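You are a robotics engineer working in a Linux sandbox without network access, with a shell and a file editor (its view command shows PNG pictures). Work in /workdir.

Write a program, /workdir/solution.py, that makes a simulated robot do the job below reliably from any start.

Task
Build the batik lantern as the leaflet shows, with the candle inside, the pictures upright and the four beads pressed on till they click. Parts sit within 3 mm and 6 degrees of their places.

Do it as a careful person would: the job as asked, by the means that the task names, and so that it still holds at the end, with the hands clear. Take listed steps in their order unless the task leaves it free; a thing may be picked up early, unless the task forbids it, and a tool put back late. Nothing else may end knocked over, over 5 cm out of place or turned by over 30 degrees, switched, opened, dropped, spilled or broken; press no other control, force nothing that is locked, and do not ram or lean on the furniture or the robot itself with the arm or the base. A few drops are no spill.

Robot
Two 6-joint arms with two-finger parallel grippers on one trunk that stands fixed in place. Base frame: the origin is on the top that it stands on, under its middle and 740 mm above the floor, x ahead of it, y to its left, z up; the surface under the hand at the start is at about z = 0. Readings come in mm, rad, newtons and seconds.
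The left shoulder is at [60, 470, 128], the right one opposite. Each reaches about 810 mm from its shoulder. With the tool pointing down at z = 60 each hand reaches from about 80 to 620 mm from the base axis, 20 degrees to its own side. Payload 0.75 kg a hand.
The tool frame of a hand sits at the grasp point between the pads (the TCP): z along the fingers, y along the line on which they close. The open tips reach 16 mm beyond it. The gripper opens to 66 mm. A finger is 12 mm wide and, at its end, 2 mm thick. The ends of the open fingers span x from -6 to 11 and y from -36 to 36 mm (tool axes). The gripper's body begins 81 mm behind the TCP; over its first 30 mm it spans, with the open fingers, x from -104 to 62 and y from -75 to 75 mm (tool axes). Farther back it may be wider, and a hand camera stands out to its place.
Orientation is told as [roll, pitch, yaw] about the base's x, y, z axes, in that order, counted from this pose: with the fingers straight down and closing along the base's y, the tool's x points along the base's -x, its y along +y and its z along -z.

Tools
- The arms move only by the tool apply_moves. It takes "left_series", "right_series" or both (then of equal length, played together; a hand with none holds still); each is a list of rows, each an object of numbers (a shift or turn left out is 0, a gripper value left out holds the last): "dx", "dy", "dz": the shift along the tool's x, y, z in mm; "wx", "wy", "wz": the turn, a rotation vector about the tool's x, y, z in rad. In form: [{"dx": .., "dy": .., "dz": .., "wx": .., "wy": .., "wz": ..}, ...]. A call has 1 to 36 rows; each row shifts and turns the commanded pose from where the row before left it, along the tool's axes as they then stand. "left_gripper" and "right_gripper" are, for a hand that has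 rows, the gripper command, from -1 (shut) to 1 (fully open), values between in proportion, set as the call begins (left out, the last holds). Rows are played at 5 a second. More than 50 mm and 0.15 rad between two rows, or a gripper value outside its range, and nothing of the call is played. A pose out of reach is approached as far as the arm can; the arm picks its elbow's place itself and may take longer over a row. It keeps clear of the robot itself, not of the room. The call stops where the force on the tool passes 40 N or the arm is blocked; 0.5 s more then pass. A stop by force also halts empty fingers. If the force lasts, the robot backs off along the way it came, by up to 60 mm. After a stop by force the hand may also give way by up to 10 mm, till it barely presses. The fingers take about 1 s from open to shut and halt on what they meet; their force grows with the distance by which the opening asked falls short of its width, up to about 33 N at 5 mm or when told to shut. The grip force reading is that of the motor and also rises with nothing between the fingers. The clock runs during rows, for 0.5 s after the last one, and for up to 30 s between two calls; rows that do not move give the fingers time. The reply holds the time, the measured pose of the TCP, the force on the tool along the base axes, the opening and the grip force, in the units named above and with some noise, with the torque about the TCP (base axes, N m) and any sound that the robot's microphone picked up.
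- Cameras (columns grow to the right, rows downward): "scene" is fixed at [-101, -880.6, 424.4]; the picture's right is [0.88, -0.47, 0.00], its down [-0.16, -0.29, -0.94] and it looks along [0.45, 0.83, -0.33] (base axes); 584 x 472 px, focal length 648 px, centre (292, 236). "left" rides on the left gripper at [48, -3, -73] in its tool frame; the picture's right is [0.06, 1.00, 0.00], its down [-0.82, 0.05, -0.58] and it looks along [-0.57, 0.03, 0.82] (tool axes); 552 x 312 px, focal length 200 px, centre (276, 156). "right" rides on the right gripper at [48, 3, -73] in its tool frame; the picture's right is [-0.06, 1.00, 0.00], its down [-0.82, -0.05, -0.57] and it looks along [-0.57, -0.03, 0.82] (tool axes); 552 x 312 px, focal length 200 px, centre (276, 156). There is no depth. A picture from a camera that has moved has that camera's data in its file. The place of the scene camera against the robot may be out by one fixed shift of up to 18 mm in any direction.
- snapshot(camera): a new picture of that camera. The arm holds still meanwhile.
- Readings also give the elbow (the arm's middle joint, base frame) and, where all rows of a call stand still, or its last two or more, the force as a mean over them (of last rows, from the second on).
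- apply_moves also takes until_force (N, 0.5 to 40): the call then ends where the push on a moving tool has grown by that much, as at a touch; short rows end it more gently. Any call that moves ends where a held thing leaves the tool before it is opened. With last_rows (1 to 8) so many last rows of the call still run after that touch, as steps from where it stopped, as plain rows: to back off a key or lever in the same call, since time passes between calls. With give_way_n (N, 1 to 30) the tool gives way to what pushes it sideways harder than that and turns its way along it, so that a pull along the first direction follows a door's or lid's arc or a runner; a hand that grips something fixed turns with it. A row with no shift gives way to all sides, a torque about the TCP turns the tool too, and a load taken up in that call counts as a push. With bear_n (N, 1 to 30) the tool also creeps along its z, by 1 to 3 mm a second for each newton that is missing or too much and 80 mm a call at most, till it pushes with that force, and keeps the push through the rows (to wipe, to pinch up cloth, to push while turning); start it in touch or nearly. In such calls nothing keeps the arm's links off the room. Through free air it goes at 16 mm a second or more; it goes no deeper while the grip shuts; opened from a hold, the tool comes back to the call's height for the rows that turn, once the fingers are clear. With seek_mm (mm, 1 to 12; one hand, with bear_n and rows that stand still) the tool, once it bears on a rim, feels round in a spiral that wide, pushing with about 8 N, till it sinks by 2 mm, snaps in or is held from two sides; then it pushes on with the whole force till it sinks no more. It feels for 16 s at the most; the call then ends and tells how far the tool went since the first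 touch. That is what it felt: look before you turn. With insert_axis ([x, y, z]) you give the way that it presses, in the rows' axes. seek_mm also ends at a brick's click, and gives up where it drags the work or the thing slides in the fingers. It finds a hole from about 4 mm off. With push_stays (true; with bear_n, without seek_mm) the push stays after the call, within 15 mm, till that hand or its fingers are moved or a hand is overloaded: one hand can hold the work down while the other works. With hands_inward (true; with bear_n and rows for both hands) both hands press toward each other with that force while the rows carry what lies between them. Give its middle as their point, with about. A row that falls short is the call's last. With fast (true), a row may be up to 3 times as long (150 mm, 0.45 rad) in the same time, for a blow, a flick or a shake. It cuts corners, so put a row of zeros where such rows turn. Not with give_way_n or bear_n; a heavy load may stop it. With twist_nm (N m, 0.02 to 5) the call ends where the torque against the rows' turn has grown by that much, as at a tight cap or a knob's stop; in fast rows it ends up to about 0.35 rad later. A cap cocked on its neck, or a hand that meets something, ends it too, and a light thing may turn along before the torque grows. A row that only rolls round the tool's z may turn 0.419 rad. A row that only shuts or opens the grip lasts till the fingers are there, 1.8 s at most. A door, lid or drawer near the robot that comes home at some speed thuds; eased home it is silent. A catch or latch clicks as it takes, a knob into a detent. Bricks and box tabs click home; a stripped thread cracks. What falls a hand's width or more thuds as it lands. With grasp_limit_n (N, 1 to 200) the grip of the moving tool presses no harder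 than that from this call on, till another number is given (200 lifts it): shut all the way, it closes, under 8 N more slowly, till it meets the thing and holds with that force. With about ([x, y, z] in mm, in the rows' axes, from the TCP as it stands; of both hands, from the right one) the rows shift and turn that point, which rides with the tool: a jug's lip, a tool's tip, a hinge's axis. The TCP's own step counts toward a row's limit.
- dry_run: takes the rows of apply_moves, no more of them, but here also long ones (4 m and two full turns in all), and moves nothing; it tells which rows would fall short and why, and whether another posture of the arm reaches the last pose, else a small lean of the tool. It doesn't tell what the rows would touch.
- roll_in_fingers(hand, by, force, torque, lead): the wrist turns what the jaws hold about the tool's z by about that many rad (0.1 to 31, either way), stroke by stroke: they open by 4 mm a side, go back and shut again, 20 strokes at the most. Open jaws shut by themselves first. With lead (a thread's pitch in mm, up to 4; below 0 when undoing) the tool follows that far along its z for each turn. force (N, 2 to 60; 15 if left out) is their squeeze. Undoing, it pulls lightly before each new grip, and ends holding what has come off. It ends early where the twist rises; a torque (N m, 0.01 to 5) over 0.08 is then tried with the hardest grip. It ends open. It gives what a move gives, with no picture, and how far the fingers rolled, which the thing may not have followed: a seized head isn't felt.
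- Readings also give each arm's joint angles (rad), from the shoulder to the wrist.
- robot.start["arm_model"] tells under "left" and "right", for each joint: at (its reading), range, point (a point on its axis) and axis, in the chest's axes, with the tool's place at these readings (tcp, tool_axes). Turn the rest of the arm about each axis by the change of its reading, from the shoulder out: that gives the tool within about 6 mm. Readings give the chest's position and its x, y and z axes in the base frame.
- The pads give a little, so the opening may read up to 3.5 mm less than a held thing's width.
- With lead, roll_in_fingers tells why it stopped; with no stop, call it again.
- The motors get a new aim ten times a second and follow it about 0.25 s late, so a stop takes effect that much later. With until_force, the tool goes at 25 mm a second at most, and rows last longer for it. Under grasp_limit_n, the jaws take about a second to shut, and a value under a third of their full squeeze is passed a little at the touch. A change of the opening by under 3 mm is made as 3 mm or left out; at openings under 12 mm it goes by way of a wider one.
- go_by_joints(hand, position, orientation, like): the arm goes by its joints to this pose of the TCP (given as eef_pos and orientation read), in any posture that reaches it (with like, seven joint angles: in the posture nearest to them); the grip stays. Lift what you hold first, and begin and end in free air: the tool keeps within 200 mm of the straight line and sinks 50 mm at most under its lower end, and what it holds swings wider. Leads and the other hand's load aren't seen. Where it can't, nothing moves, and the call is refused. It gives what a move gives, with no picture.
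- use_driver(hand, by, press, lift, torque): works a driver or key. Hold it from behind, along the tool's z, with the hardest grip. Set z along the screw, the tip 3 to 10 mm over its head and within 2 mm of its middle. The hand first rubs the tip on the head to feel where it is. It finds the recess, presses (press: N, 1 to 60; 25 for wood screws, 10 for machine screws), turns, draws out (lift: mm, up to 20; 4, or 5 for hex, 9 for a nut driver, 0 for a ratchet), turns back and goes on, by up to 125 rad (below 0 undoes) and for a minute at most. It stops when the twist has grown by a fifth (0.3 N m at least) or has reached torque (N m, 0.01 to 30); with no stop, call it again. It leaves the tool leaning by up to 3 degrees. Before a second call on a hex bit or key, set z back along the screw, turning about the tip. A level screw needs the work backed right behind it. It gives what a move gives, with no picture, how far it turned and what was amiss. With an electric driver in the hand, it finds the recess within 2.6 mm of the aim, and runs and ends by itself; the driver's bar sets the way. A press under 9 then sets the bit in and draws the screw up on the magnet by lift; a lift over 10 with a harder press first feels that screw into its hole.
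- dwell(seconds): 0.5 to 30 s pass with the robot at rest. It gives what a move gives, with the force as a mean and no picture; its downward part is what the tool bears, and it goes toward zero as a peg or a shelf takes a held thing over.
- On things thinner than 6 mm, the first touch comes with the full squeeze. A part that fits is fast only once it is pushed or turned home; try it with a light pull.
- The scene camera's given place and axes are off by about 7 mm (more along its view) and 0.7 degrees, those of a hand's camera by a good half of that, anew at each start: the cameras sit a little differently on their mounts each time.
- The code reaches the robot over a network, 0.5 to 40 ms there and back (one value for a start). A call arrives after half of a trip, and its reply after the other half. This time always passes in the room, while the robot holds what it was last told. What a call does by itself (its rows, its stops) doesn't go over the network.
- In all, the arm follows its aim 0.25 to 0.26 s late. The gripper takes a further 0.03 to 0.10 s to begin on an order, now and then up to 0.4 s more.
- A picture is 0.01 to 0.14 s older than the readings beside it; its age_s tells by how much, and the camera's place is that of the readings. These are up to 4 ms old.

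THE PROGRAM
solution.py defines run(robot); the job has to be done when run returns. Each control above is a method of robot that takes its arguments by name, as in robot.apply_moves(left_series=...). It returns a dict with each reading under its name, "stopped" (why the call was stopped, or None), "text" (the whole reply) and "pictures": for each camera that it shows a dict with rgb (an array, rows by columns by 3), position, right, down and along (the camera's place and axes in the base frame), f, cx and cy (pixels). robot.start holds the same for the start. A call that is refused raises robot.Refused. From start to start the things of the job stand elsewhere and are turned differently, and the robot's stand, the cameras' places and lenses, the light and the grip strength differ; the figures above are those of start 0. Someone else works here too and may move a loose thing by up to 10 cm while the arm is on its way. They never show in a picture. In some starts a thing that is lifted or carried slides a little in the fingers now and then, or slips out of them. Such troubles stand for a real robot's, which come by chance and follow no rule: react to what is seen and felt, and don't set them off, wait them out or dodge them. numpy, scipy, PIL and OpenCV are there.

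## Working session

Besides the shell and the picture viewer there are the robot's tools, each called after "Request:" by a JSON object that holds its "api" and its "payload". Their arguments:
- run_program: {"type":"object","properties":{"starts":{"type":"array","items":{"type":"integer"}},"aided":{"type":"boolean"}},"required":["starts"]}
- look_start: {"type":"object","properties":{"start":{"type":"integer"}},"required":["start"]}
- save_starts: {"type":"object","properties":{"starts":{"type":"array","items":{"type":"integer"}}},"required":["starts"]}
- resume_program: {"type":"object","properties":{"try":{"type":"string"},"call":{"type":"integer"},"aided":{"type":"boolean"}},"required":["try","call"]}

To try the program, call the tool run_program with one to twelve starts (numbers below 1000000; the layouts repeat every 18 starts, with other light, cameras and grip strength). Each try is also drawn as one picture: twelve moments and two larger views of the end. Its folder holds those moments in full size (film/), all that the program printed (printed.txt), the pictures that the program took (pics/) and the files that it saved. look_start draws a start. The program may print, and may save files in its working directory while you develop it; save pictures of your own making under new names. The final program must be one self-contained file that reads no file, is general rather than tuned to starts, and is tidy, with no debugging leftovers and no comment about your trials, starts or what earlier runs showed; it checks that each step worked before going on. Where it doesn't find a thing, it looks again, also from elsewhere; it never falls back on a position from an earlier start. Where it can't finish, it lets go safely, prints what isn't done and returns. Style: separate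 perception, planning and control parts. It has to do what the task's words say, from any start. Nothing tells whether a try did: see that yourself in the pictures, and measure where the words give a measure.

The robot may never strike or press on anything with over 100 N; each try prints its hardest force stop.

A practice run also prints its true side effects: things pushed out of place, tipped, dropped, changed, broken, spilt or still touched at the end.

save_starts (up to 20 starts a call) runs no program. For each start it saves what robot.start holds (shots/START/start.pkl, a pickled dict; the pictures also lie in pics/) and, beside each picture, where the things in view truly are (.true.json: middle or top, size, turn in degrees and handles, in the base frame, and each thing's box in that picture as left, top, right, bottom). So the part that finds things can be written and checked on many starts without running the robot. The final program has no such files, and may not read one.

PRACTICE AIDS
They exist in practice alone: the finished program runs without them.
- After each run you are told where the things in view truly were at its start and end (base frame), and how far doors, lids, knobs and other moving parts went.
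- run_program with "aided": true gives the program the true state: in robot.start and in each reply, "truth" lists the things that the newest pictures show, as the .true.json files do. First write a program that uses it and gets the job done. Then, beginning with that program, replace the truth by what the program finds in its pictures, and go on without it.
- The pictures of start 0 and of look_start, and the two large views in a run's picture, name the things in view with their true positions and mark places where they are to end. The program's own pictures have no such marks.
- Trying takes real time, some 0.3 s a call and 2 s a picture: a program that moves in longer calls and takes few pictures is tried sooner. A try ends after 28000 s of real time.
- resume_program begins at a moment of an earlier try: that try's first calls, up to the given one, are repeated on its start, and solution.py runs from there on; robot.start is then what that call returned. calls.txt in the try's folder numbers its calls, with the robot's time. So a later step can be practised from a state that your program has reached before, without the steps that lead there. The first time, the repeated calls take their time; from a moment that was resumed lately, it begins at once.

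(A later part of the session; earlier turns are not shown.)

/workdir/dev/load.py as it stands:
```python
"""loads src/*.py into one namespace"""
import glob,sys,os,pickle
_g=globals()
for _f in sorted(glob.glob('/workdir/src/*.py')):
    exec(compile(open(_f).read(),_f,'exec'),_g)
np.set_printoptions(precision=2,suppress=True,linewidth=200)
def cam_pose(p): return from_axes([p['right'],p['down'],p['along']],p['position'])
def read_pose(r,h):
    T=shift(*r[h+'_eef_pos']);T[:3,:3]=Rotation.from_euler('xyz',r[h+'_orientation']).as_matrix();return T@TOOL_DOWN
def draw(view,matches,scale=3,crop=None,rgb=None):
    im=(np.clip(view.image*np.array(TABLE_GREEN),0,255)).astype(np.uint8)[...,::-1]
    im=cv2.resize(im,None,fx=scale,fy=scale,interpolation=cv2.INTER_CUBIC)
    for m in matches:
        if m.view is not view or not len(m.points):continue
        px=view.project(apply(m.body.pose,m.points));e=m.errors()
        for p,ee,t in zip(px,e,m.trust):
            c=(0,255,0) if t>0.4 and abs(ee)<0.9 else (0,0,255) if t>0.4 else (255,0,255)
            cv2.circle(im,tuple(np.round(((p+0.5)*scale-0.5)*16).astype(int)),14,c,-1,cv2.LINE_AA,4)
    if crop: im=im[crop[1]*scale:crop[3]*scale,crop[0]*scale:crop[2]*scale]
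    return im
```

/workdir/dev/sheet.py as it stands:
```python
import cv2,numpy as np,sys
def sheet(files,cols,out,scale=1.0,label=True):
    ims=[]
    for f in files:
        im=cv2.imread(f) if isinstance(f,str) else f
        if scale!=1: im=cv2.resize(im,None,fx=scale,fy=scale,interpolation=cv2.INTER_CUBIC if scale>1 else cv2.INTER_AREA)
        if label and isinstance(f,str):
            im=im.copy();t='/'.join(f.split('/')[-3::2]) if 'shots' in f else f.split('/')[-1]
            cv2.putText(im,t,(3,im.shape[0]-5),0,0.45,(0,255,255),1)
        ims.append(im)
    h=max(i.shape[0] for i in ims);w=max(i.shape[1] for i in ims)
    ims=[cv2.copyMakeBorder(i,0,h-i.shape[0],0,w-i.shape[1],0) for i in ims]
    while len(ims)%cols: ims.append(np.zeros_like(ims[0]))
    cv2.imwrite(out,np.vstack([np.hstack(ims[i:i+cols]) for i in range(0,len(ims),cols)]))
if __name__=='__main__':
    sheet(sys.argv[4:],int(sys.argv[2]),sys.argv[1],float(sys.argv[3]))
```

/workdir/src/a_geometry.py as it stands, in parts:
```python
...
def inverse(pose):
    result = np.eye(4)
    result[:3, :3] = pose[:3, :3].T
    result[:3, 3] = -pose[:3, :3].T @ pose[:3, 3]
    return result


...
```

```bash
cd /workdir; cat solution.py; ls runs/008_start17 runs/008_start17/pics | head -100; cat v/layouts.txt | head -80
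```

```text
import sys,os
sys.path.insert(0,'/workdir/dev')
import numpy as np
from xlib import *
def run(robot):
    x=X(robot);T=robot.start['truth'];L=x.L
    g=lambda n:[np.array(t['centre']) for t in T if t['name']==n]
    x.go('right',[150,-330,230],[0,0,0]);x.go('left',[130,250,200],[0,0,0])
    for h in('left','right'):
        for o in(0.5,0,-0.5,-1,1):
            L.call('apply_moves',**{h+'_series':[{}]*5,h+'_gripper':o});L.call('snapshot',camera=h);print(h,o,L.last[h+'_opening'])
    def aim(h,t,az,el,d,roll=0):
        dirn=np.array([np.cos(az)*np.cos(el),np.sin(az)*np.cos(el),-np.sin(el)])
        R=Rz(az)@ori2R([0,-(np.pi/2-el-0.2),0])
        return x.go(h,np.array(t)-dirn*d-R@CAMP[h],R,True,pad=3)
    # right camera looks at left fingers
    x.go('left',[180,60,150],[0,0,0])
    for yaw in(0,-np.pi/2):
      for o in(1,-1):
        x.go('left',[180,60,150],[0,0,yaw],left_gripper=o,pad=5)
        aim('right',[180,60,190],np.pi/2,0.15,230)
    x.go('right',[150,-330,230],[0,0,0])
    x.go('left',[130,250,230],[0,0,0],left_gripper=1)
    c=g('battery candle')[0]
    for az,el in((0,0.7),(-0.6,0.7),(-1,1.0)): aim('left',c,az,el,150)
    x.go('left',[130,250,230],[0,0,0])
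    c=g('corner bead')[2]
    for az,el in((-1,0.8),(-0.6,1)): aim('left',c,az,el,135)
    x.go('left',[130,350,230],[0,0,0])
    c=g('lantern roof')[0]
    x.go('right',[100,-300,250],[0,0,1])
    for az,el in((1.3,0.6),(1.0,0.8),(0.7,1.1)): aim('right',c,az,el,170)
    c=np.mean(g('fish pane'),0)
    x.go('right',[150,-300,250],[0,0,0])
    for az,el in((0.3,0.5),(0.6,0.6),(0.5,0.9)): aim('right',c,az,el,200)
    x.go('right',[150,-300,250],[0,0,0])
    c=np.mean(g('grooved post'),0)
    for az,el in((-0.1,0.4),(0.1,0.7)): aim('left',c,az,el,190)
    x.L.save()
runs/008_start17:
calls.txt
film
film.png
log.pkl
pics
printed.txt
solution.py

runs/008_start17/pics:
000_left.json
000_left.png
000_right.json
000_right.png
000_scene.json
000_scene.png
005_left.json
005_left.png
007_left.json
007_left.png
009_left.json
009_left.png
012_left.json
012_left.png
014_left.json
014_left.png
016_right.json
016_right.png
019_right.json
019_right.png
021_right.json
021_right.png
023_right.json
023_right.png
026_right.json
026_right.png
031_right.json
031_right.png
034_right.json
034_right.png
038_right.json
038_right.png
042_right.json
042_right.png
047_left.json
047_left.png
049_left.json
049_left.png
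052_left.json
052_left.png
056_left.json
056_left.png
058_left.json
058_left.png
063_right.json
063_right.png
065_right.json
065_right.png
068_right.json
068_right.png
071_right.json
071_right.png
074_right.json
074_right.png
076_right.json
076_right.png
080_left.json
080_left.png
082_left.json
082_left.png
--- 0 16 [331.4, 126.7, 252.3] [329.4, -129.5, 214.3] [-101.  -880.6  424.4] 200.1
   battery candle [200.0, 1.0, 25.0] [38.0, 38.0, 49.0] -45.0 0
   corner bead [63.0, 328.0, 9.0] [20.0, 20.0, 18.0] 114.0 0
   corner bead [128.0, 146.0, 9.0] [20.0, 20.0, 18.0] 14.0 0
   corner bead [231.0, 170.0, 9.0] [20.0, 20.0, 18.0] 73.0 0
   corner bead [406.0, 209.0, 9.0] [20.0, 20.0, 18.0] 6.0 0
   fish pane [323.0, -440.0, 58.0] [73.0, 4.0, 104.0] -99.0 0
   fish pane [393.0, -350.0, 58.0] [73.0, 4.0, 104.0] -99.0 0
   flower pane [340.0, -341.0, 58.0] [73.0, 4.0, 104.0] -99.0 0
   flower pane [376.0, -448.0, 58.0] [73.0, 4.0, 104.0] -99.0 0
   grooved post [337.0, 321.0, 72.0] [20.0, 20.0, 132.0] -89.0 0
   grooved post [338.0, 266.0, 72.0] [20.0, 20.0, 132.0] 1.0 0
   grooved post [339.0, 211.0, 72.0] [20.0, 20.0, 132.0] -89.0 0
   grooved post [340.0, 156.0, 72.0] [20.0, 20.0, 132.0] -179.0 0
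   lantern base [411.0, 47.0, 9.0] [124.0, 124.0, 18.0] -91.0 0
   lantern roof [308.0, -164.0, 22.0] [120.0, 120.0, 44.0] -61.0 0
   post rack [338.0, 238.0, 8.0] [210.0, 52.0, 16.0] -89.0 0
--- 1 16 [324.8, 141.6, 214.5] [273.6, -96.6, 277.1] [ 114.9 -822.5  444.4] 200.1
   battery candle [411.0, 285.0, 25.0] [38.0, 38.0, 49.0] -9.0 0
   corner bead [202.0, 286.0, 9.0] [20.0, 20.0, 18.0] 179.0 0
   corner bead [260.0, 94.0, 9.0] [20.0, 20.0, 18.0] -150.0 0
   corner bead [387.0, -97.0, 9.0] [20.0, 20.0, 18.0] 166.0 0
   corner bead [459.0, -36.0, 9.0] [20.0, 20.0, 18.0] -70.0 0
   fish pane [276.0, -346.0, 58.0] [73.0, 4.0, 104.0] -105.0 0
   fish pane [354.0, -263.0, 58.0] [73.0, 4.0, 104.0] -105.0 0
   flower pane [302.0, -249.0, 58.0] [73.0, 4.0, 104.0] -105.0 0
   flower pane [328.0, -360.0, 58.0] [73.0, 4.0, 104.0] -105.0 0
   grooved post [317.0, 269.0, 72.0] [20.0, 20.0, 132.0] -88.0 0
   grooved post [319.0, 214.0, 72.0] [20.0, 20.0, 132.0] 2.0 0
   grooved post [322.0, 159.0, 72.0] [20.0, 20.0, 132.0] -88.0 0
   grooved post [324.0, 104.0, 72.0] [20.0, 20.0, 132.0] -178.0 0
   lantern base [208.0, -10.0, 9.0] [124.0, 124.0, 18.0] -175.0 0
   lantern roof [106.0, -217.0, 22.0] [120.0, 120.0, 44.0] 79.0 0
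   post rack [321.0, 186.0, 8.0] [210.0, 52.0, 16.0] -88.0 0
--- 2 16 [324.6, 142.3, 214.6] [370.4, -193.4, 214.2] [ 82.9 879.8 492.1] 200.1
   corner bead [138.0, 169.0, 9.0] [20.0, 20.0, 18.0] -148.0 0
   corner bead [234.0, 108.0, 9.0] [20.0, 20.0, 18.0] -35.0 0
   corner bead [271.0, 150.0, 9.0] [20.0, 20.0, 18.0] 67.0 0
   corner bead [343.0, 119.0, 9.0] [20.0, 20.0, 18.0] -51.0 0
   fish pane [326.0, -347.0, 58.0] [73.0, 4.0, 104.0] -93.0 0
   fish pane [385.0, -250.0, 58.0] [73.0, 4.0, 104.0] -93.0 0
   flower pane [331.0, -247.0, 58.0] [73.0, 4.0, 104.0] -93.0 0
   flower pane [380.0, -350.0, 58.0] [73.0, 4.0, 104.0] -93.0 0
   grooved post [293.0, 454.0, 72.0] [20.0, 20.0, 132.0] -78.0 0
   grooved post [304.0, 400.0, 72.0] [20.0, 20.0, 132.0] 12.0 0
   grooved post [316.0, 346.0, 72.0] [20.0, 20.0, 132.0] -78.0 0
   grooved post [327.0, 293.0, 72.0] [20.0, 20.0, 132.0] -168.0 0
   lantern base [137.0, -17.0, 9.0] [124.0, 124.0, 18.0] -5.0 0
   lantern roof [340.0, -42.0, 22.0] [120.0, 120.0, 44.0] -106.0 0
   leaflet [566.0, 13.0, 133.0] [420.0, 193.0, 265.0] -96.0 0
   pane rack [356.0, -299.0, 12.0] [200.0, 90.0, 24.0] -93.0 0
--- 3 15 [382.9, 637.2, 200.5] [250.1, -779.7, 203.2] [  20.7 -499.8 1245.4] 200.1
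   battery candle [134.0, 277.0, 25.0] [38.0, 38.0, 49.0] -150.0 0
   corner bead [195.0, 401.0, 9.0] [20.0, 20.0, 18.0] 75.0 0
   corner bead [250.0, 73.0, 9.0] [20.0, 20.0, 18.0] 98.0 0
   corner bead [278.0, 156.0, 9.0] [20.0, 20.0, 18.0] 50.0 0
   corner bead [377.0, 388.0, 9.0] [20.0, 20.0, 18.0] -159.0 0
   fish pane [429.0, -335.0, 58.0] [73.0, 4.0, 104.0] -107.0 0
   fish pane [510.0, -256.0, 58.0] [73.0, 4.0, 104.0] -107.0 0
   flower pane [459.0, -239.0, 58.0] [73.0, 4.0, 104.0] -107.0 0
   flower pane [480.0, -351.0, 58.0] [73.0, 4.0, 104.0] -107.0 0
   grooved post [398.0, 66.0, 72.0] [20.0, 20.0, 132.0] 179.0 0
   grooved post [399.0, 121.0, 72.0] [20.0, 20.0, 132.0] -91.0 0
   grooved post [400.0, 176.0, 72.0] [20.0, 20.0, 132.0] -1.0 0
   grooved post [401.0, 231.0, 72.0] [20.0, 20.0, 132.0] -91.0 0
   lantern base [87.0, -171.0, 9.0] [124.0, 124.0, 18.0] -150.0 0
   lantern roof [459.0, -78.0, 22.0] [120.0, 120.0, 44.0] 179.0 0
--- 4 16 [299.3, 189.5, 294.6] [336.6, -110.7, 244.6] [-397.9 1421.   763.7] 200.1
   battery candle [439.0, -34.0, 25.0] [38.0, 38.0, 49.0] 31.0 0
   corner bead [321.0, 397.0, 9.0] [20.0, 20.0, 18.0] -121.0 0
   corner bead [377.0, -37.0, 9.0] [20.0, 20.0, 18.0] 39.0 0
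   corner bead [446.0, 288.0, 9.0] [20.0, 20.0, 18.0] 47.0 0
   corner bead [454.0, 152.0, 9.0] [20.0, 20.0, 18.0] 68.0 0
   fish pane [317.0, -445.0, 58.0] [73.0, 4.0, 104.0] -88.0 0
   fish pane [368.0, -344.0, 58.0] [73.0, 4.0, 104.0] -88.0 0
   flower pane [314.0, -345.0, 58.0] [73.0, 4.0, 104.0] -88.0 0
   flower pane [371.0, -444.0, 58.0] [73.0, 4.0, 104.0] -88.0 0
   grooved post [302.0, 185.0, 72.0] [20.0, 20.0, 132.0] -75.0 0
   grooved post [317.0, 132.0, 72.0] [20.0, 20.0, 132.0] 15.0 0
   grooved post [332.0, 79.0, 72.0] [20.0, 20.0, 132.0] -75.0 0
```

```bash
cd /workdir; P=runs/008_start17/pics; python dev/sheet.py v/a.png 2 1.5 $P/005_left.png $P/007_left.png $P/009_left.png $P/012_left.png $P/014_left.png $P/021_right.png; python dev/sheet.py v/b.png 2 1.7 $P/031_right.png $P/034_right.png $P/038_right.png $P/042_right.png; python dev/sheet.py v/c.png 3 1.2 $P/047_left.png $P/049_left.png $P/052_left.png $P/056_left.png $P/058_left.png $P/063_right.png $P/065_right.png $P/068_right.png $P/071_right.png $P/074_right.png $P/076_right.png $P/080_left.png $P/082_left.png
```

```text
(no output)
```

View /workdir/v/a.png

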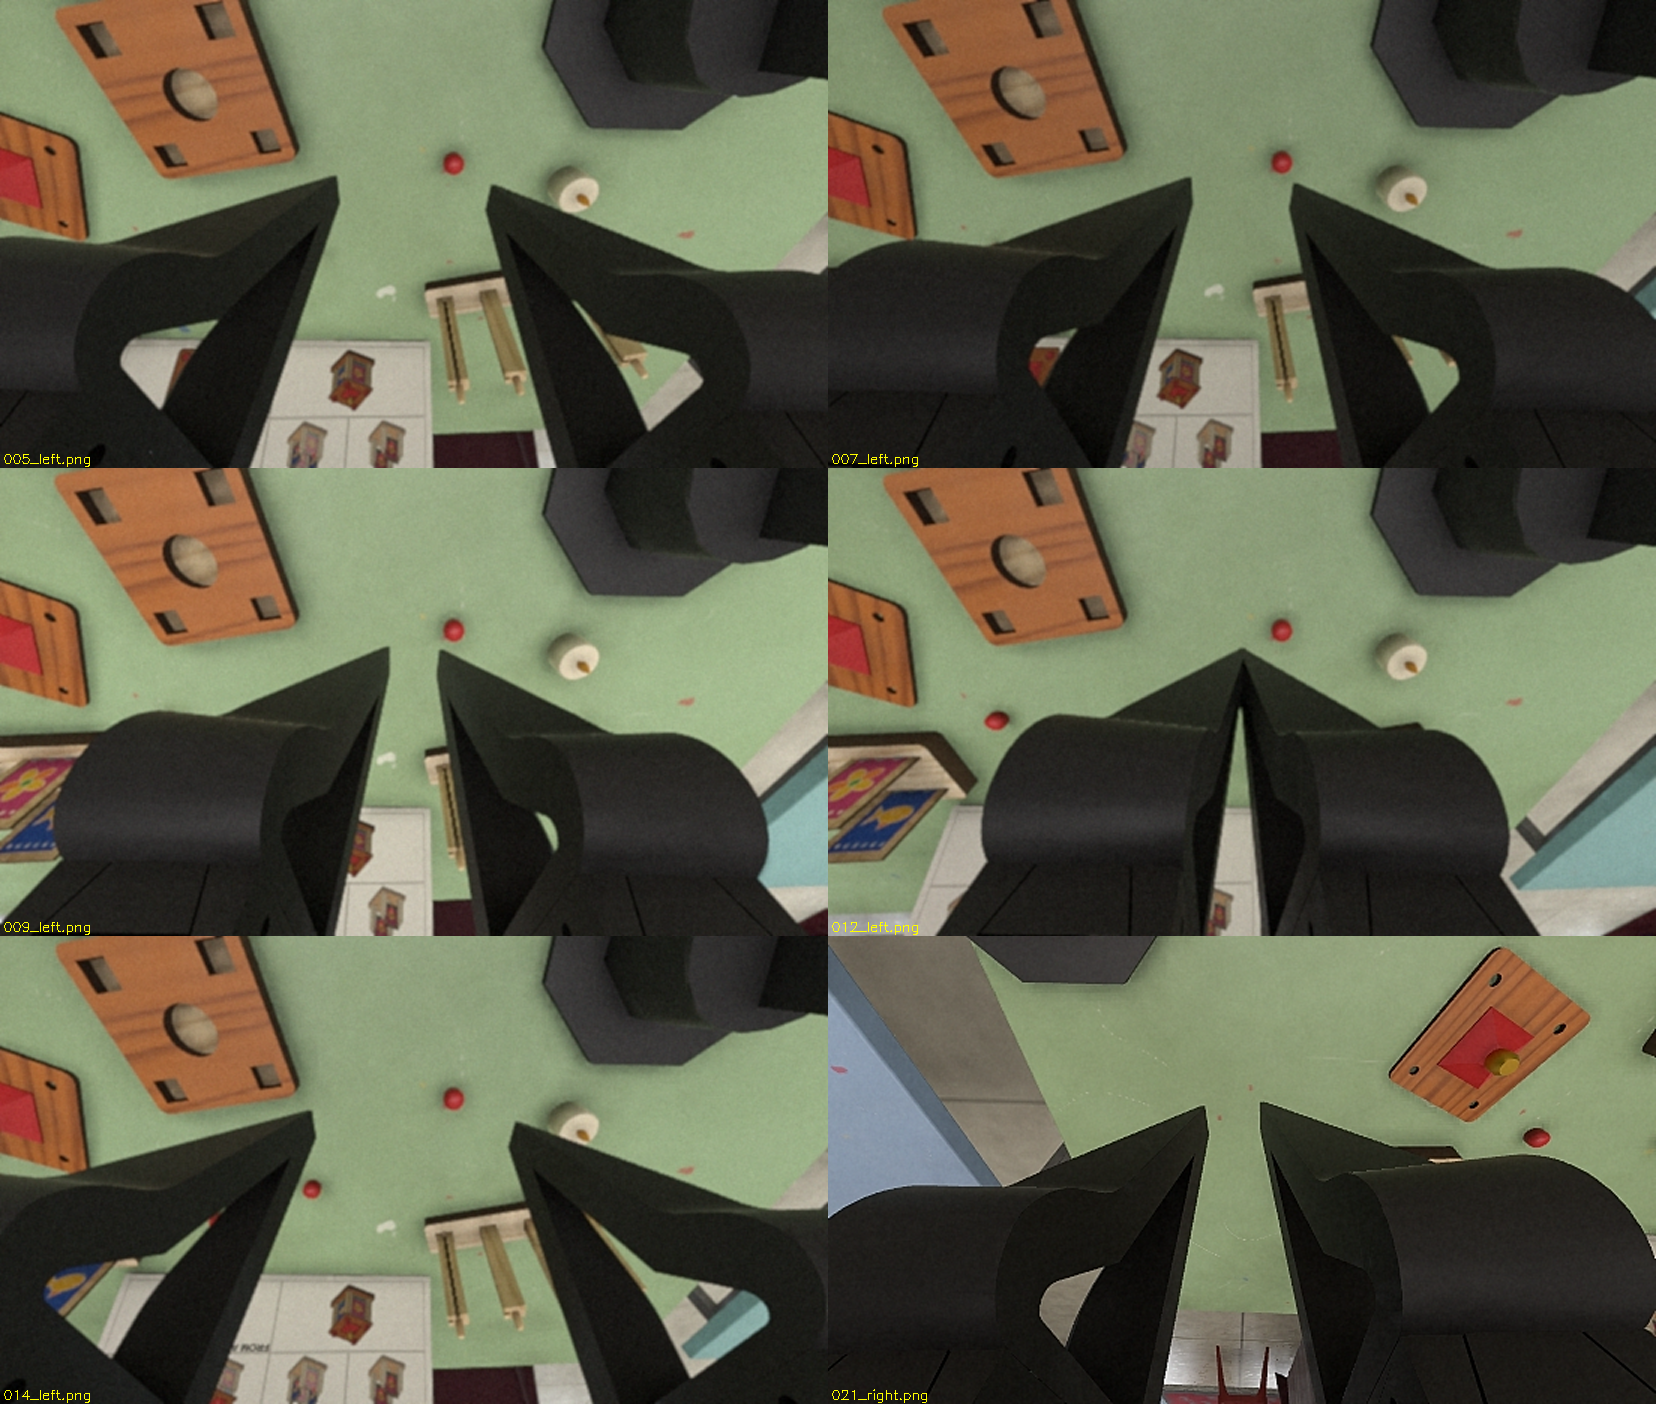

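View /workdir/v/b.png

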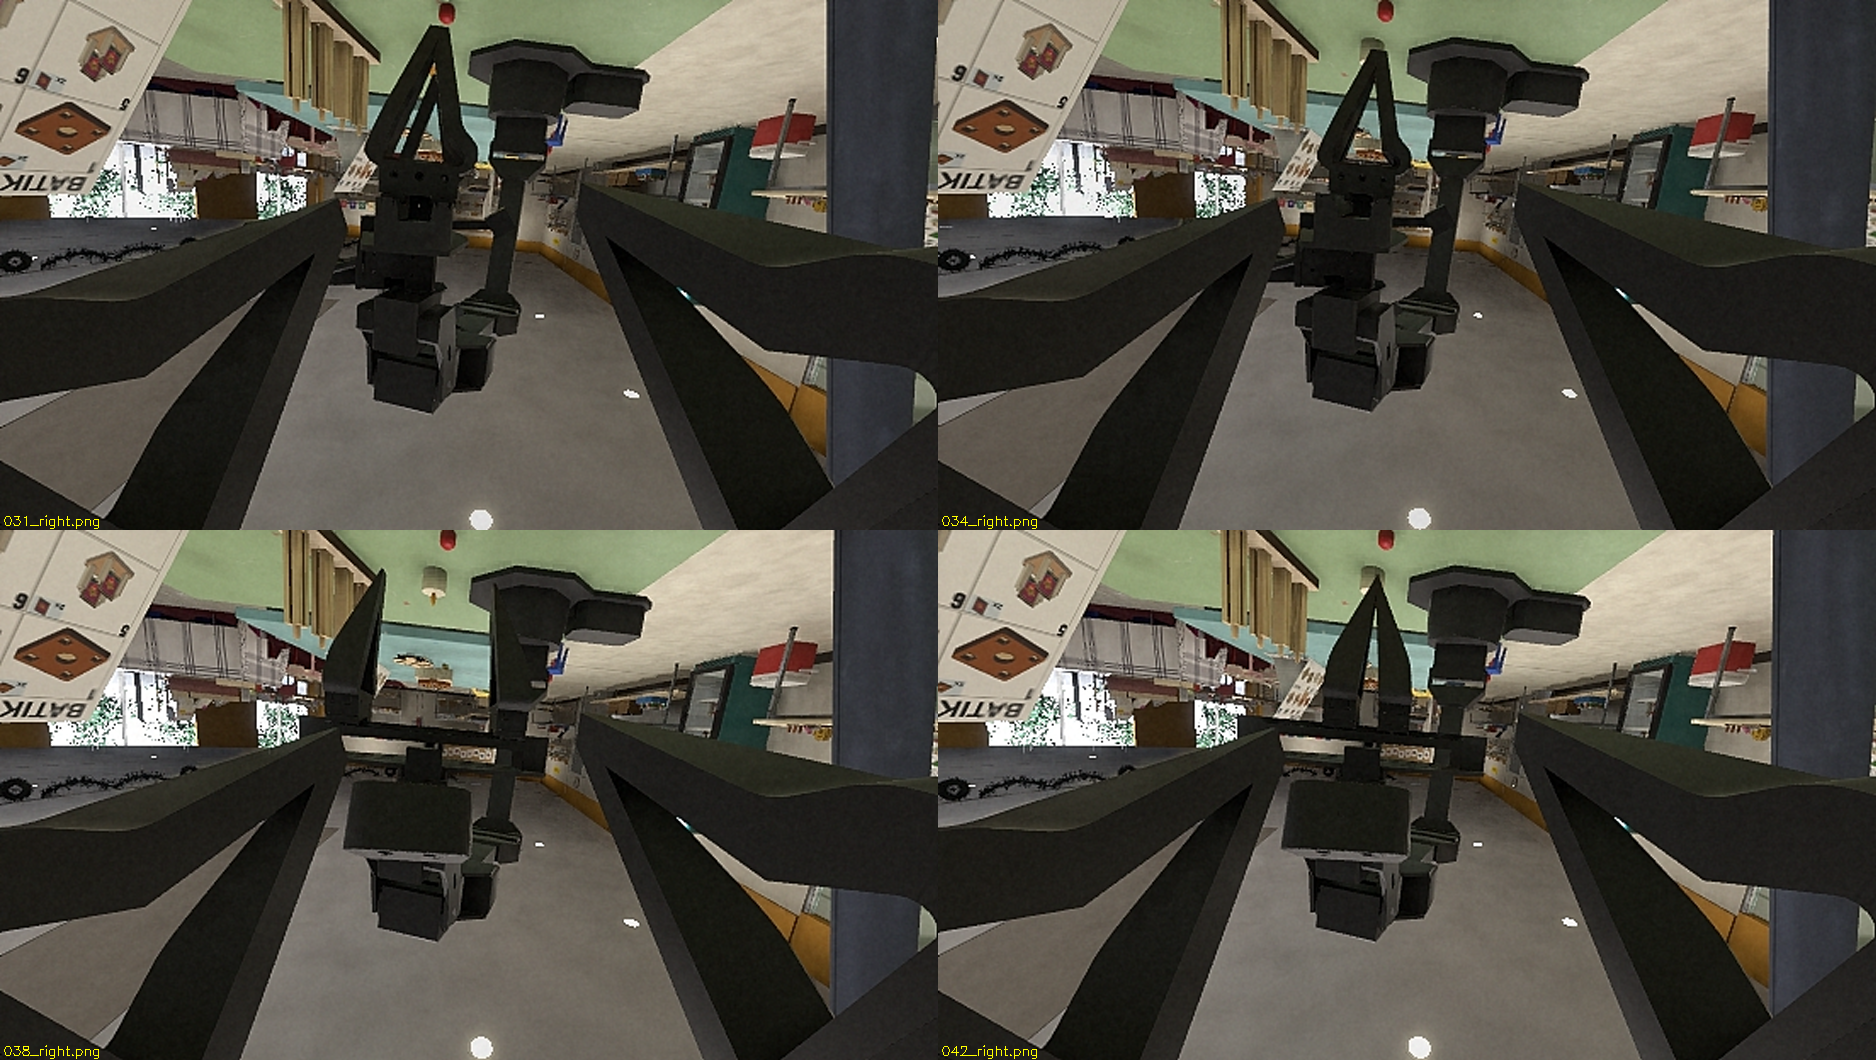

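View /workdir/v/c.png

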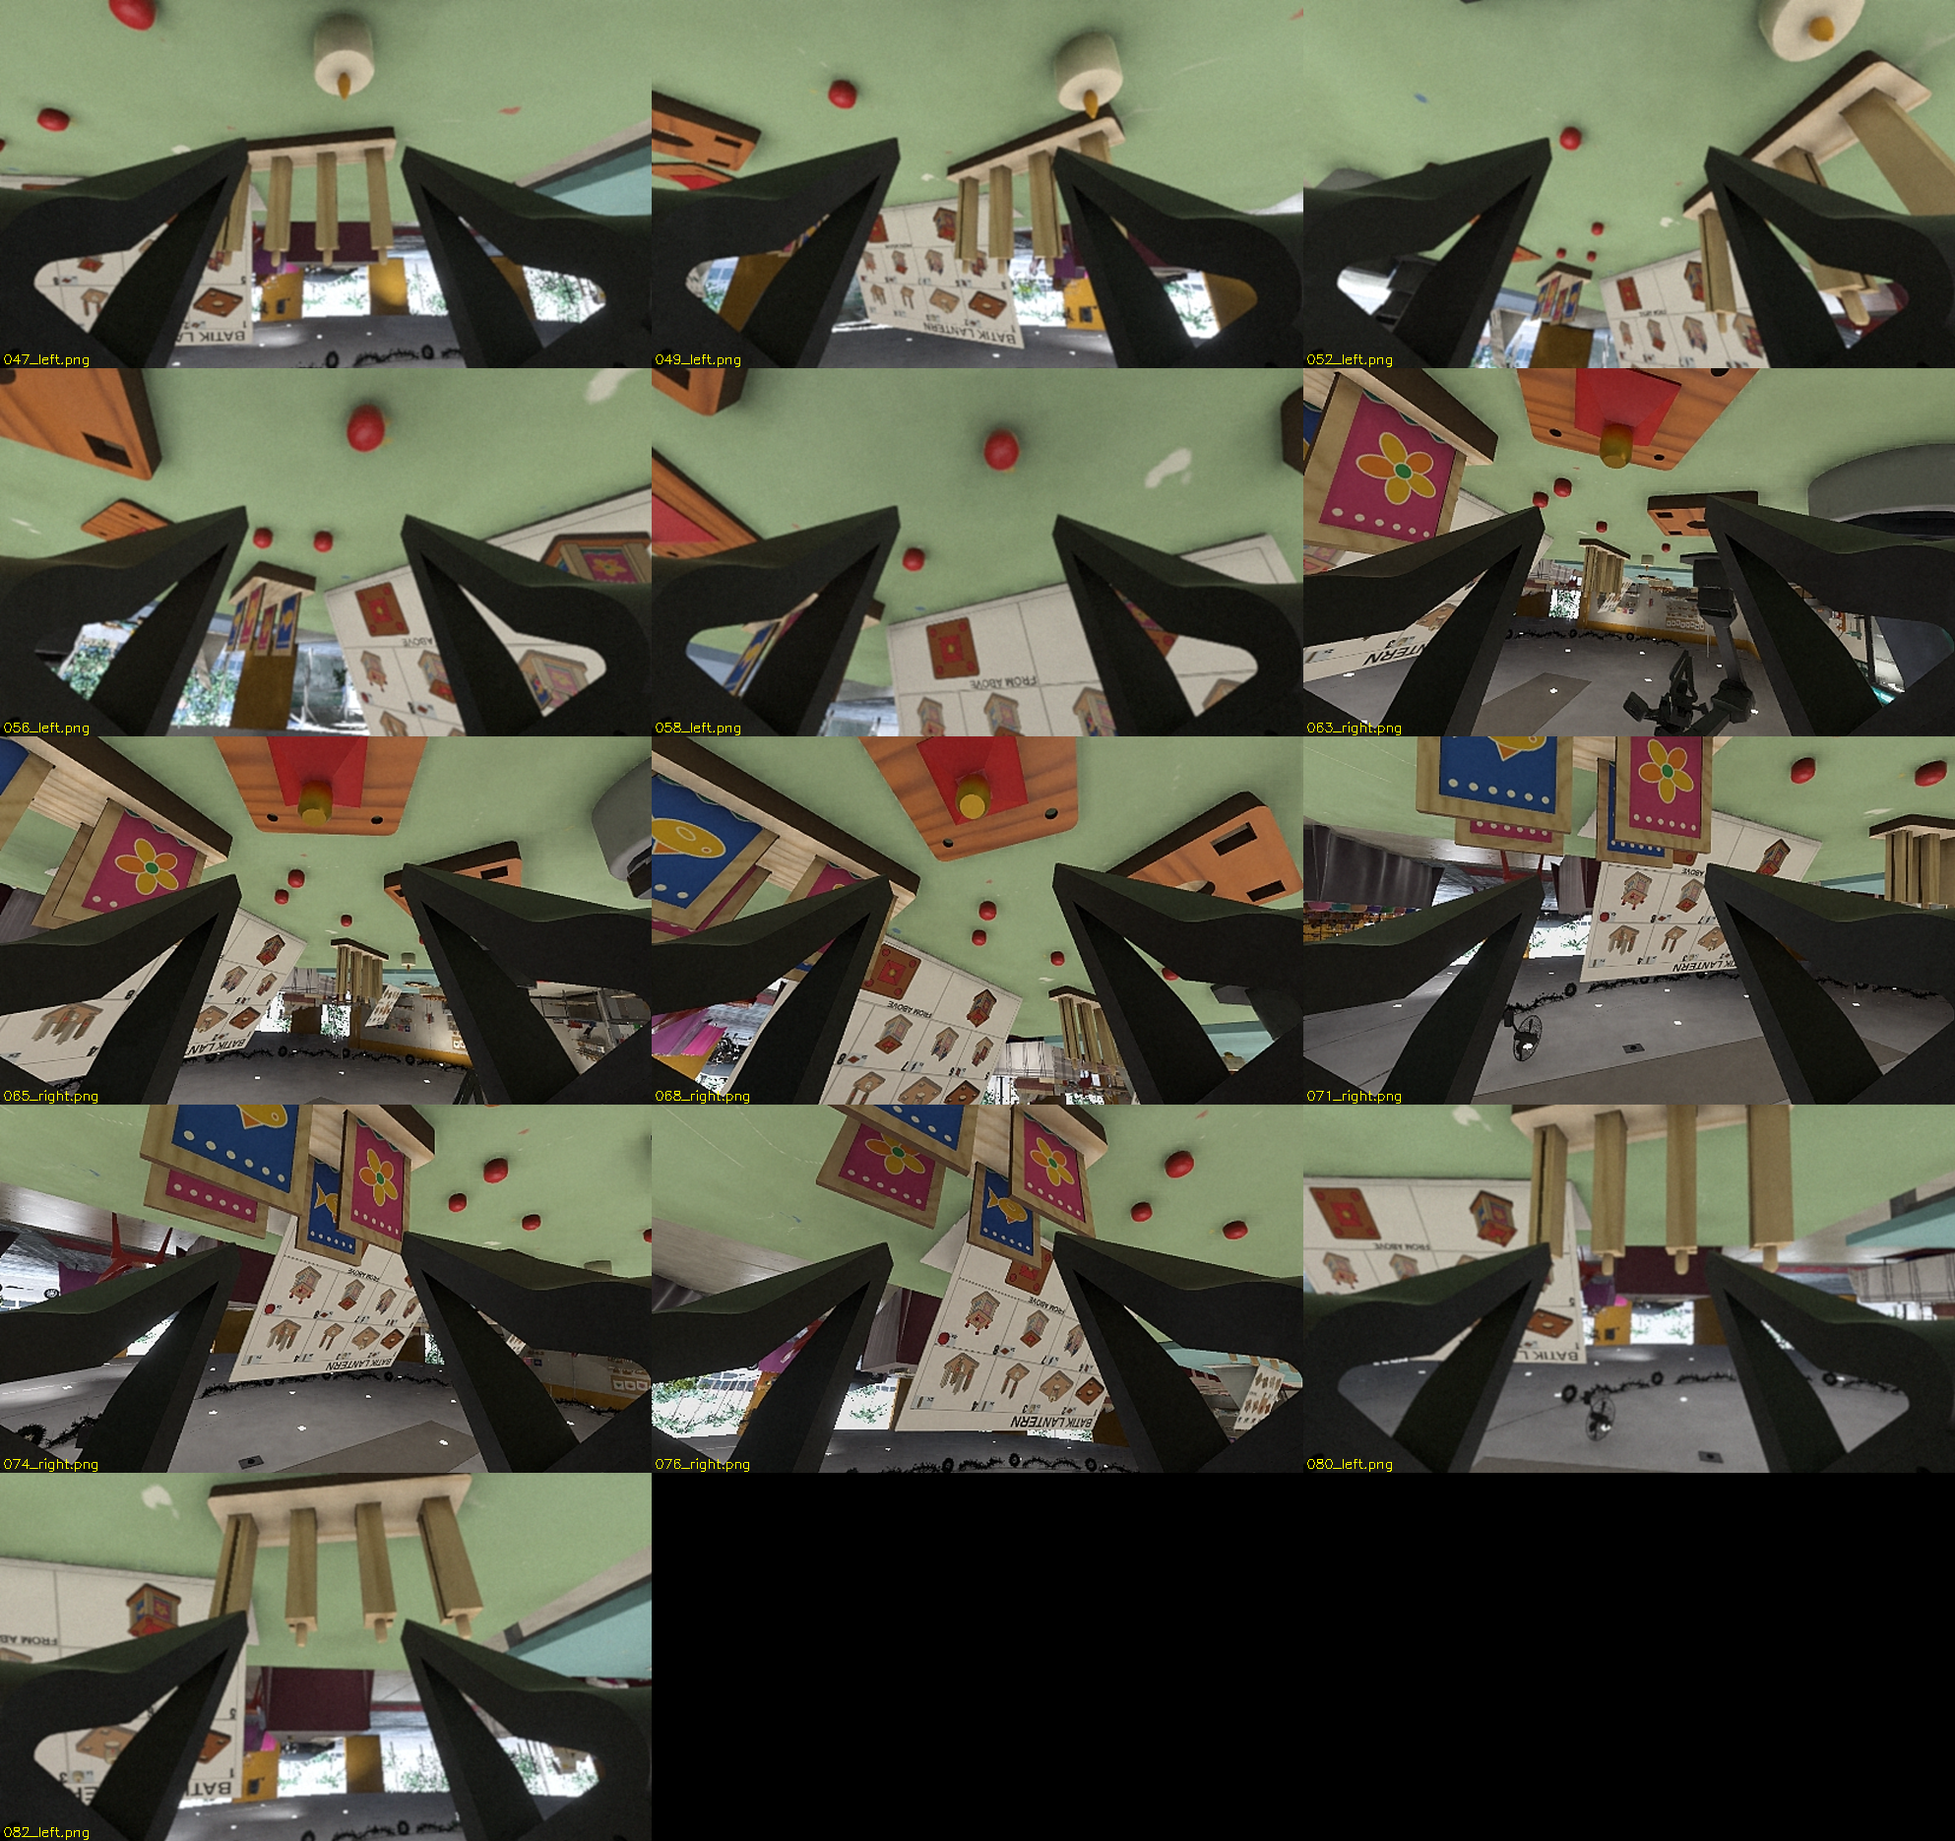

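View /workdir/start0/pics/000_scene.png

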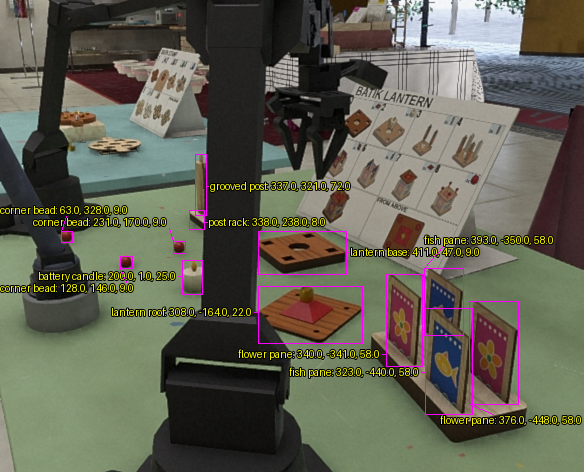

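```bash
cd /workdir; cat runs/008_start17/printed.txt | head -20; python - <<'E'
import cv2,numpy as np,json
P='runs/008_start17/pics/'
out=[]
for n in('026','019'):
    im=cv2.imread(P+n+'_right.png').astype(np.float32)/255
    im=(np.clip(im*2.2,0,1)**0.8*255).astype(np.uint8)
    im=cv2.resize(im[100:312,200:552],None,fx=4,fy=4,interpolation=cv2.INTER_CUBIC)
    for x in range(200,552,20):
        cv2.line(im,((x-200)*4+2,0),((x-200)*4+2,8),(0,0,255));cv2.putText(im,str(x),((x-200)*4-10,20),0,0.4,(0,0,255))
    for y in range(100,312,20):
        cv2.line(im,(0,(y-100)*4+2),(8,(y-100)*4+2),(0,0,255));cv2.putText(im,str(y),(10,(y-100)*4+6),0,0.4,(0,0,255))
    out.append(im)
cv2.imwrite('v/a.png',np.vstack(out))
print(open(P+'026_right.json').read())
E
```

```text
1 right [ 150. -330.  230.] -> [153.4, -326.5, 231.6] None False [ 1.   -0.64  2.13  0.    1.66  1.  ]
2 left [130. 250. 200.] -> [133.0, 250.1, 202.3] None False [ 1.26 -0.42  2.08  0.    1.48  1.26]
left 0.5 49.9
left 0 32.9
left -0.5 16.1
left -1 0.0
left 1 66.0
right 0.5 49.9
right 0 32.9
right -0.5 17.1
right -1 0.0
right 1 66.0
23 left [180.  60. 150.] -> [183.0, 63.0, 151.0] None False [1.29 0.25 1.5  0.   1.39 1.28]
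24 left [180.  60. 150.] -> [183.0, 62.6, 151.1] None False [1.29 0.25 1.5  0.   1.39 1.28]
25 right [183. -82. 244.] -> [181.4, -84.1, 244.5] None False [ 1.02 -0.33  2.31  1.57  0.51 -1.78]
27 left [180.  60. 150.] -> [182.4, 61.8, 151.2] None False [1.29 0.25 1.5  0.   1.39 1.28]
28 right [183. -82. 244.] -> [181.9, -83.5, 245.6] None False [ 1.02 -0.33  2.31  1.57  0.51 -1.78]
30 left [180.  60. 150.] -> [180.2, 60.9, 150.9] None False [ 1.29  0.25  1.5  -0.    1.39 -0.29]
31 right [183. -82. 244.] -> [182.0, -83.1, 246.5] None False [ 1.02 -0.33  2.31  1.57  0.51 -1.78]
33 left [180.  60. 150.] -> [180.3, 60.8, 150.8] None False [ 1.29  0.25  1.5  -0.    1.39 -0.29]
{"position": [104.1, -325.8, 303.0], "right": [0.0612, 0.9981, 0.0081], "down": [0.8143, -0.0547, 0.5779], "along": [0.5772, -0.0288, -0.8161], "f": 200.1, "cx": 276.0, "cy": 156.0, "age_s": 0.034}
```

View /workdir/v/a.png

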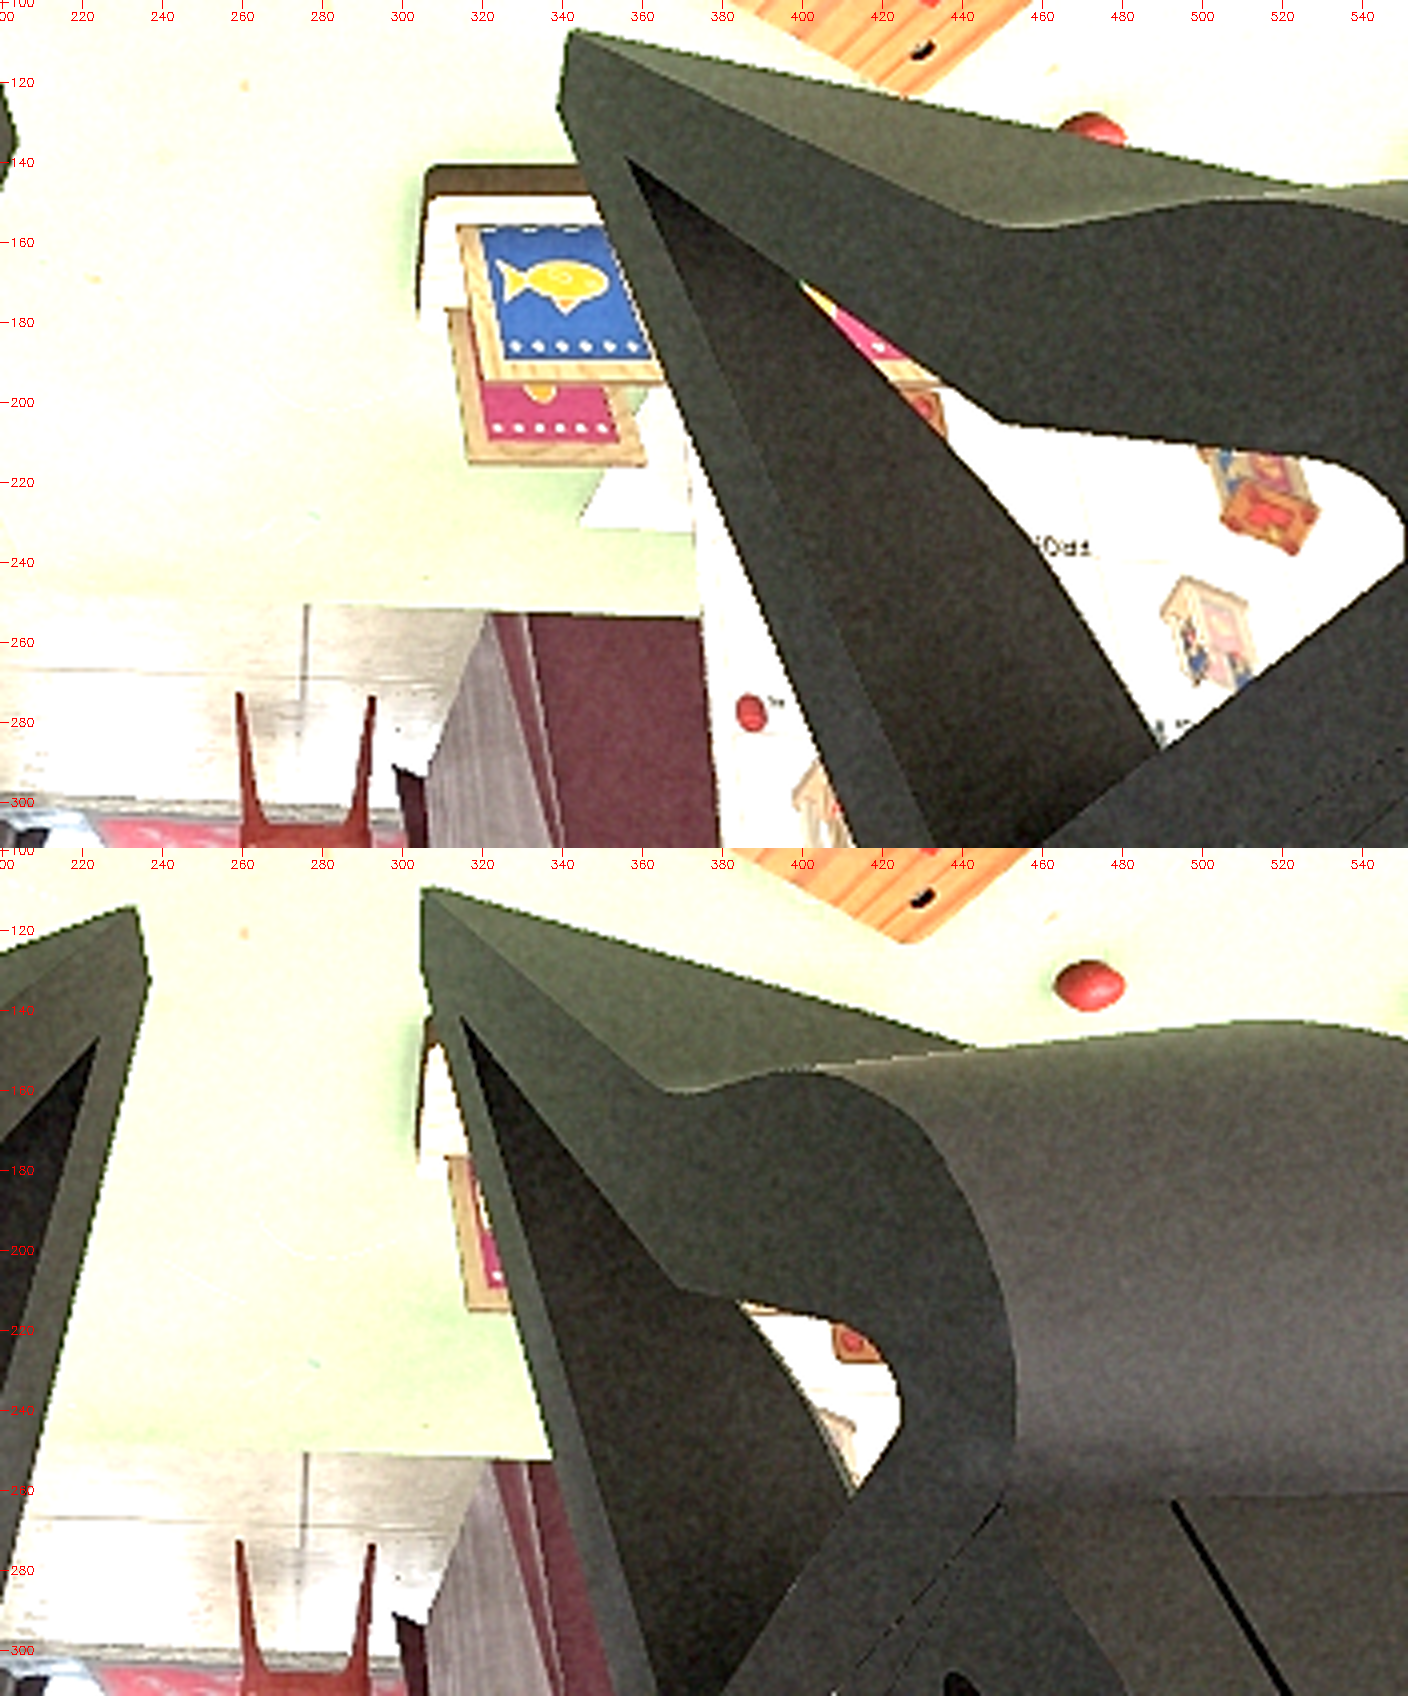

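```bash
cd /workdir/dev; cat > t7.py <<'E'
from load import *
L=pickle.load(open('../runs/008_start17/log.pkl','rb'))
s=L[0][2]
M={h:inverse(read_pose(s,h))@cam_pose(s['pictures'][h]) for h in('left','right')}
M['right'][:3,3]+=[-3.1,2.5,2.2];M['left'][:3,3]+=[2.2,.1,-1.8]
print(M)
def ray(p): return M['right'][:3,:3]@np.array([(p[0]-275.5)/200.1,(p[1]-155.5)/200.1,1])
c=M['right'][:3,3]
def tri(p,q):
    a,b=ray(p),ray(q);o1=c-[0,33,0];o2=c-[0,16.45,0]
    t=np.linalg.lstsq(np.c_[a,-b],o2-o1,rcond=None)[0];return o1+t[0]*a
def onplane(p,y,op):
    a=ray(p);o=c-[0,op/2,0];return o+a*(y-o[1])/a[1]
print('A',tri((342,107),(305,109)),'B',tri((339,126),(304.5,129)),'E',tri((452,156),(370,161)),'cut',tri((356,138),(315,141)),tri((450,205),(369,209)),tri((551,235),(424,238)),tri((520,149),(400,155)),tri((490,287),(395,296)))
def line(p1,p2,q1,q2):
    n1=np.cross(ray(p1),ray(p2));n2=np.cross(ray(q1),ray(q2));o1=c-[0,33,0];o2=c-[0,16.45,0]
    for z in(16,0,-20,-40,-60):
        print(np.linalg.solve([n1,n2,[0,0,1]],[n1@o1,n2@o2,z]))
line((339,126),(413,311),(304.5,129),(363,311))
line((344,107),(530,146),(308,109),(445,150))
E
python t7.py
```

```text
{'left': array([[  0.06,  -0.82,  -0.57,  50.2 ],
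       [  1.  ,   0.05,   0.03,  -3.24],
       [  0.  ,  -0.57,   0.82, -74.3 ],
       [  0.  ,   0.  ,   0.  ,   1.  ]]), 'right': array([[ -0.06,  -0.82,  -0.57,  44.98],
       [  1.  ,  -0.05,  -0.03,   5.8 ],
       [ -0.  ,  -0.57,   0.82, -70.67],
       [  0.  ,   0.  ,   0.  ,   1.  ]])}
A [ 9.42  0.54 15.33] B [-0.43  0.58 16.1 ] E [ 19.22   7.4  -37.23] cut [ 2.28  2.87 -0.25] [ 10.66   6.89 -42.67] [ 18.67   8.15 -54.86] [ 27.49   6.19 -47.11] [  4.23   7.54 -55.4 ]
[ 0.32  0.22 16.  ]
[-10.04   3.85   0.  ]
[-23.     8.39 -20.  ]
[-35.95  12.93 -40.  ]
[-48.91  17.47 -60.  ]
[ 8.65  3.26 16.  ]
[12.2   9.16  0.  ]
[ 16.63  16.54 -20.  ]
[ 21.06  23.92 -40.  ]
[ 25.48  31.3  -60.  ]
```

```bash
cd /workdir; ls runs/005_start9/pics/*.png | tr '\n' ' '; python - <<'E'
import cv2,numpy as np,sys
sys.path.insert(0,'dev')
from sheet import sheet
P='runs/008_start17/pics/'
def crop(f,x,y,w=120,h=90,s=5):
    im=cv2.imread(f);x0=int(np.clip(x-w/2,0,552-w));y0=int(np.clip(y-h/2,0,312-h))
    return cv2.resize(im[y0:y0+h,x0:x0+w],None,fx=s,fy=s,interpolation=cv2.INTER_CUBIC)
sheet([crop(P+'063_right.png',265,45),crop(P+'065_right.png',265,45),crop(P+'068_right.png',272,50),crop(P+'047_left.png',290,48),crop(P+'056_left.png',310,50),crop(P+'076_right.png',420,60),crop(P+'080_left.png',290,120),crop(P+'082_left.png',290,120),crop(P+'063_right.png',215,105)],3,'v/a.png')
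E
```

```text
runs/005_start9/pics/000_left.png runs/005_start9/pics/000_right.png runs/005_start9/pics/000_scene.png runs/005_start9/pics/002_left.png runs/005_start9/pics/004_left.png runs/005_start9/pics/007_left.png runs/005_start9/pics/009_left.png runs/005_start9/pics/011_left.png runs/005_start9/pics/014_left.png runs/005_start9/pics/016_left.png runs/005_start9/pics/019_left.png runs/005_start9/pics/021_left.png runs/005_start9/pics/023_left.png runs/005_start9/pics/026_left.png runs/005_start9/pics/028_left.png runs/005_start9/pics/030_left.png runs/005_start9/pics/032_left.png runs/005_start9/pics/034_left.png runs/005_start9/pics/038_right.png runs/005_start9/pics/040_right.png runs/005_start9/pics/043_right.png runs/005_start9/pics/045_right.png runs/005_start9/pics/048_right.png runs/005_start9/pics/050_right.png runs/005_start9/pics/052_right.png runs/005_start9/pics/055_right.png runs/005_start9/pics/057_right.png runs/005_start9/pics/060_right.png runs/005_start9/pics/062_right.png runs/005_start9/pics/064_right.png runs/005_start9/pics/067_right.png runs/005_start9/pics/069_right.png runs/005_start9/pics/071_right.png runs/005_start9/pics/074_right.png 
```

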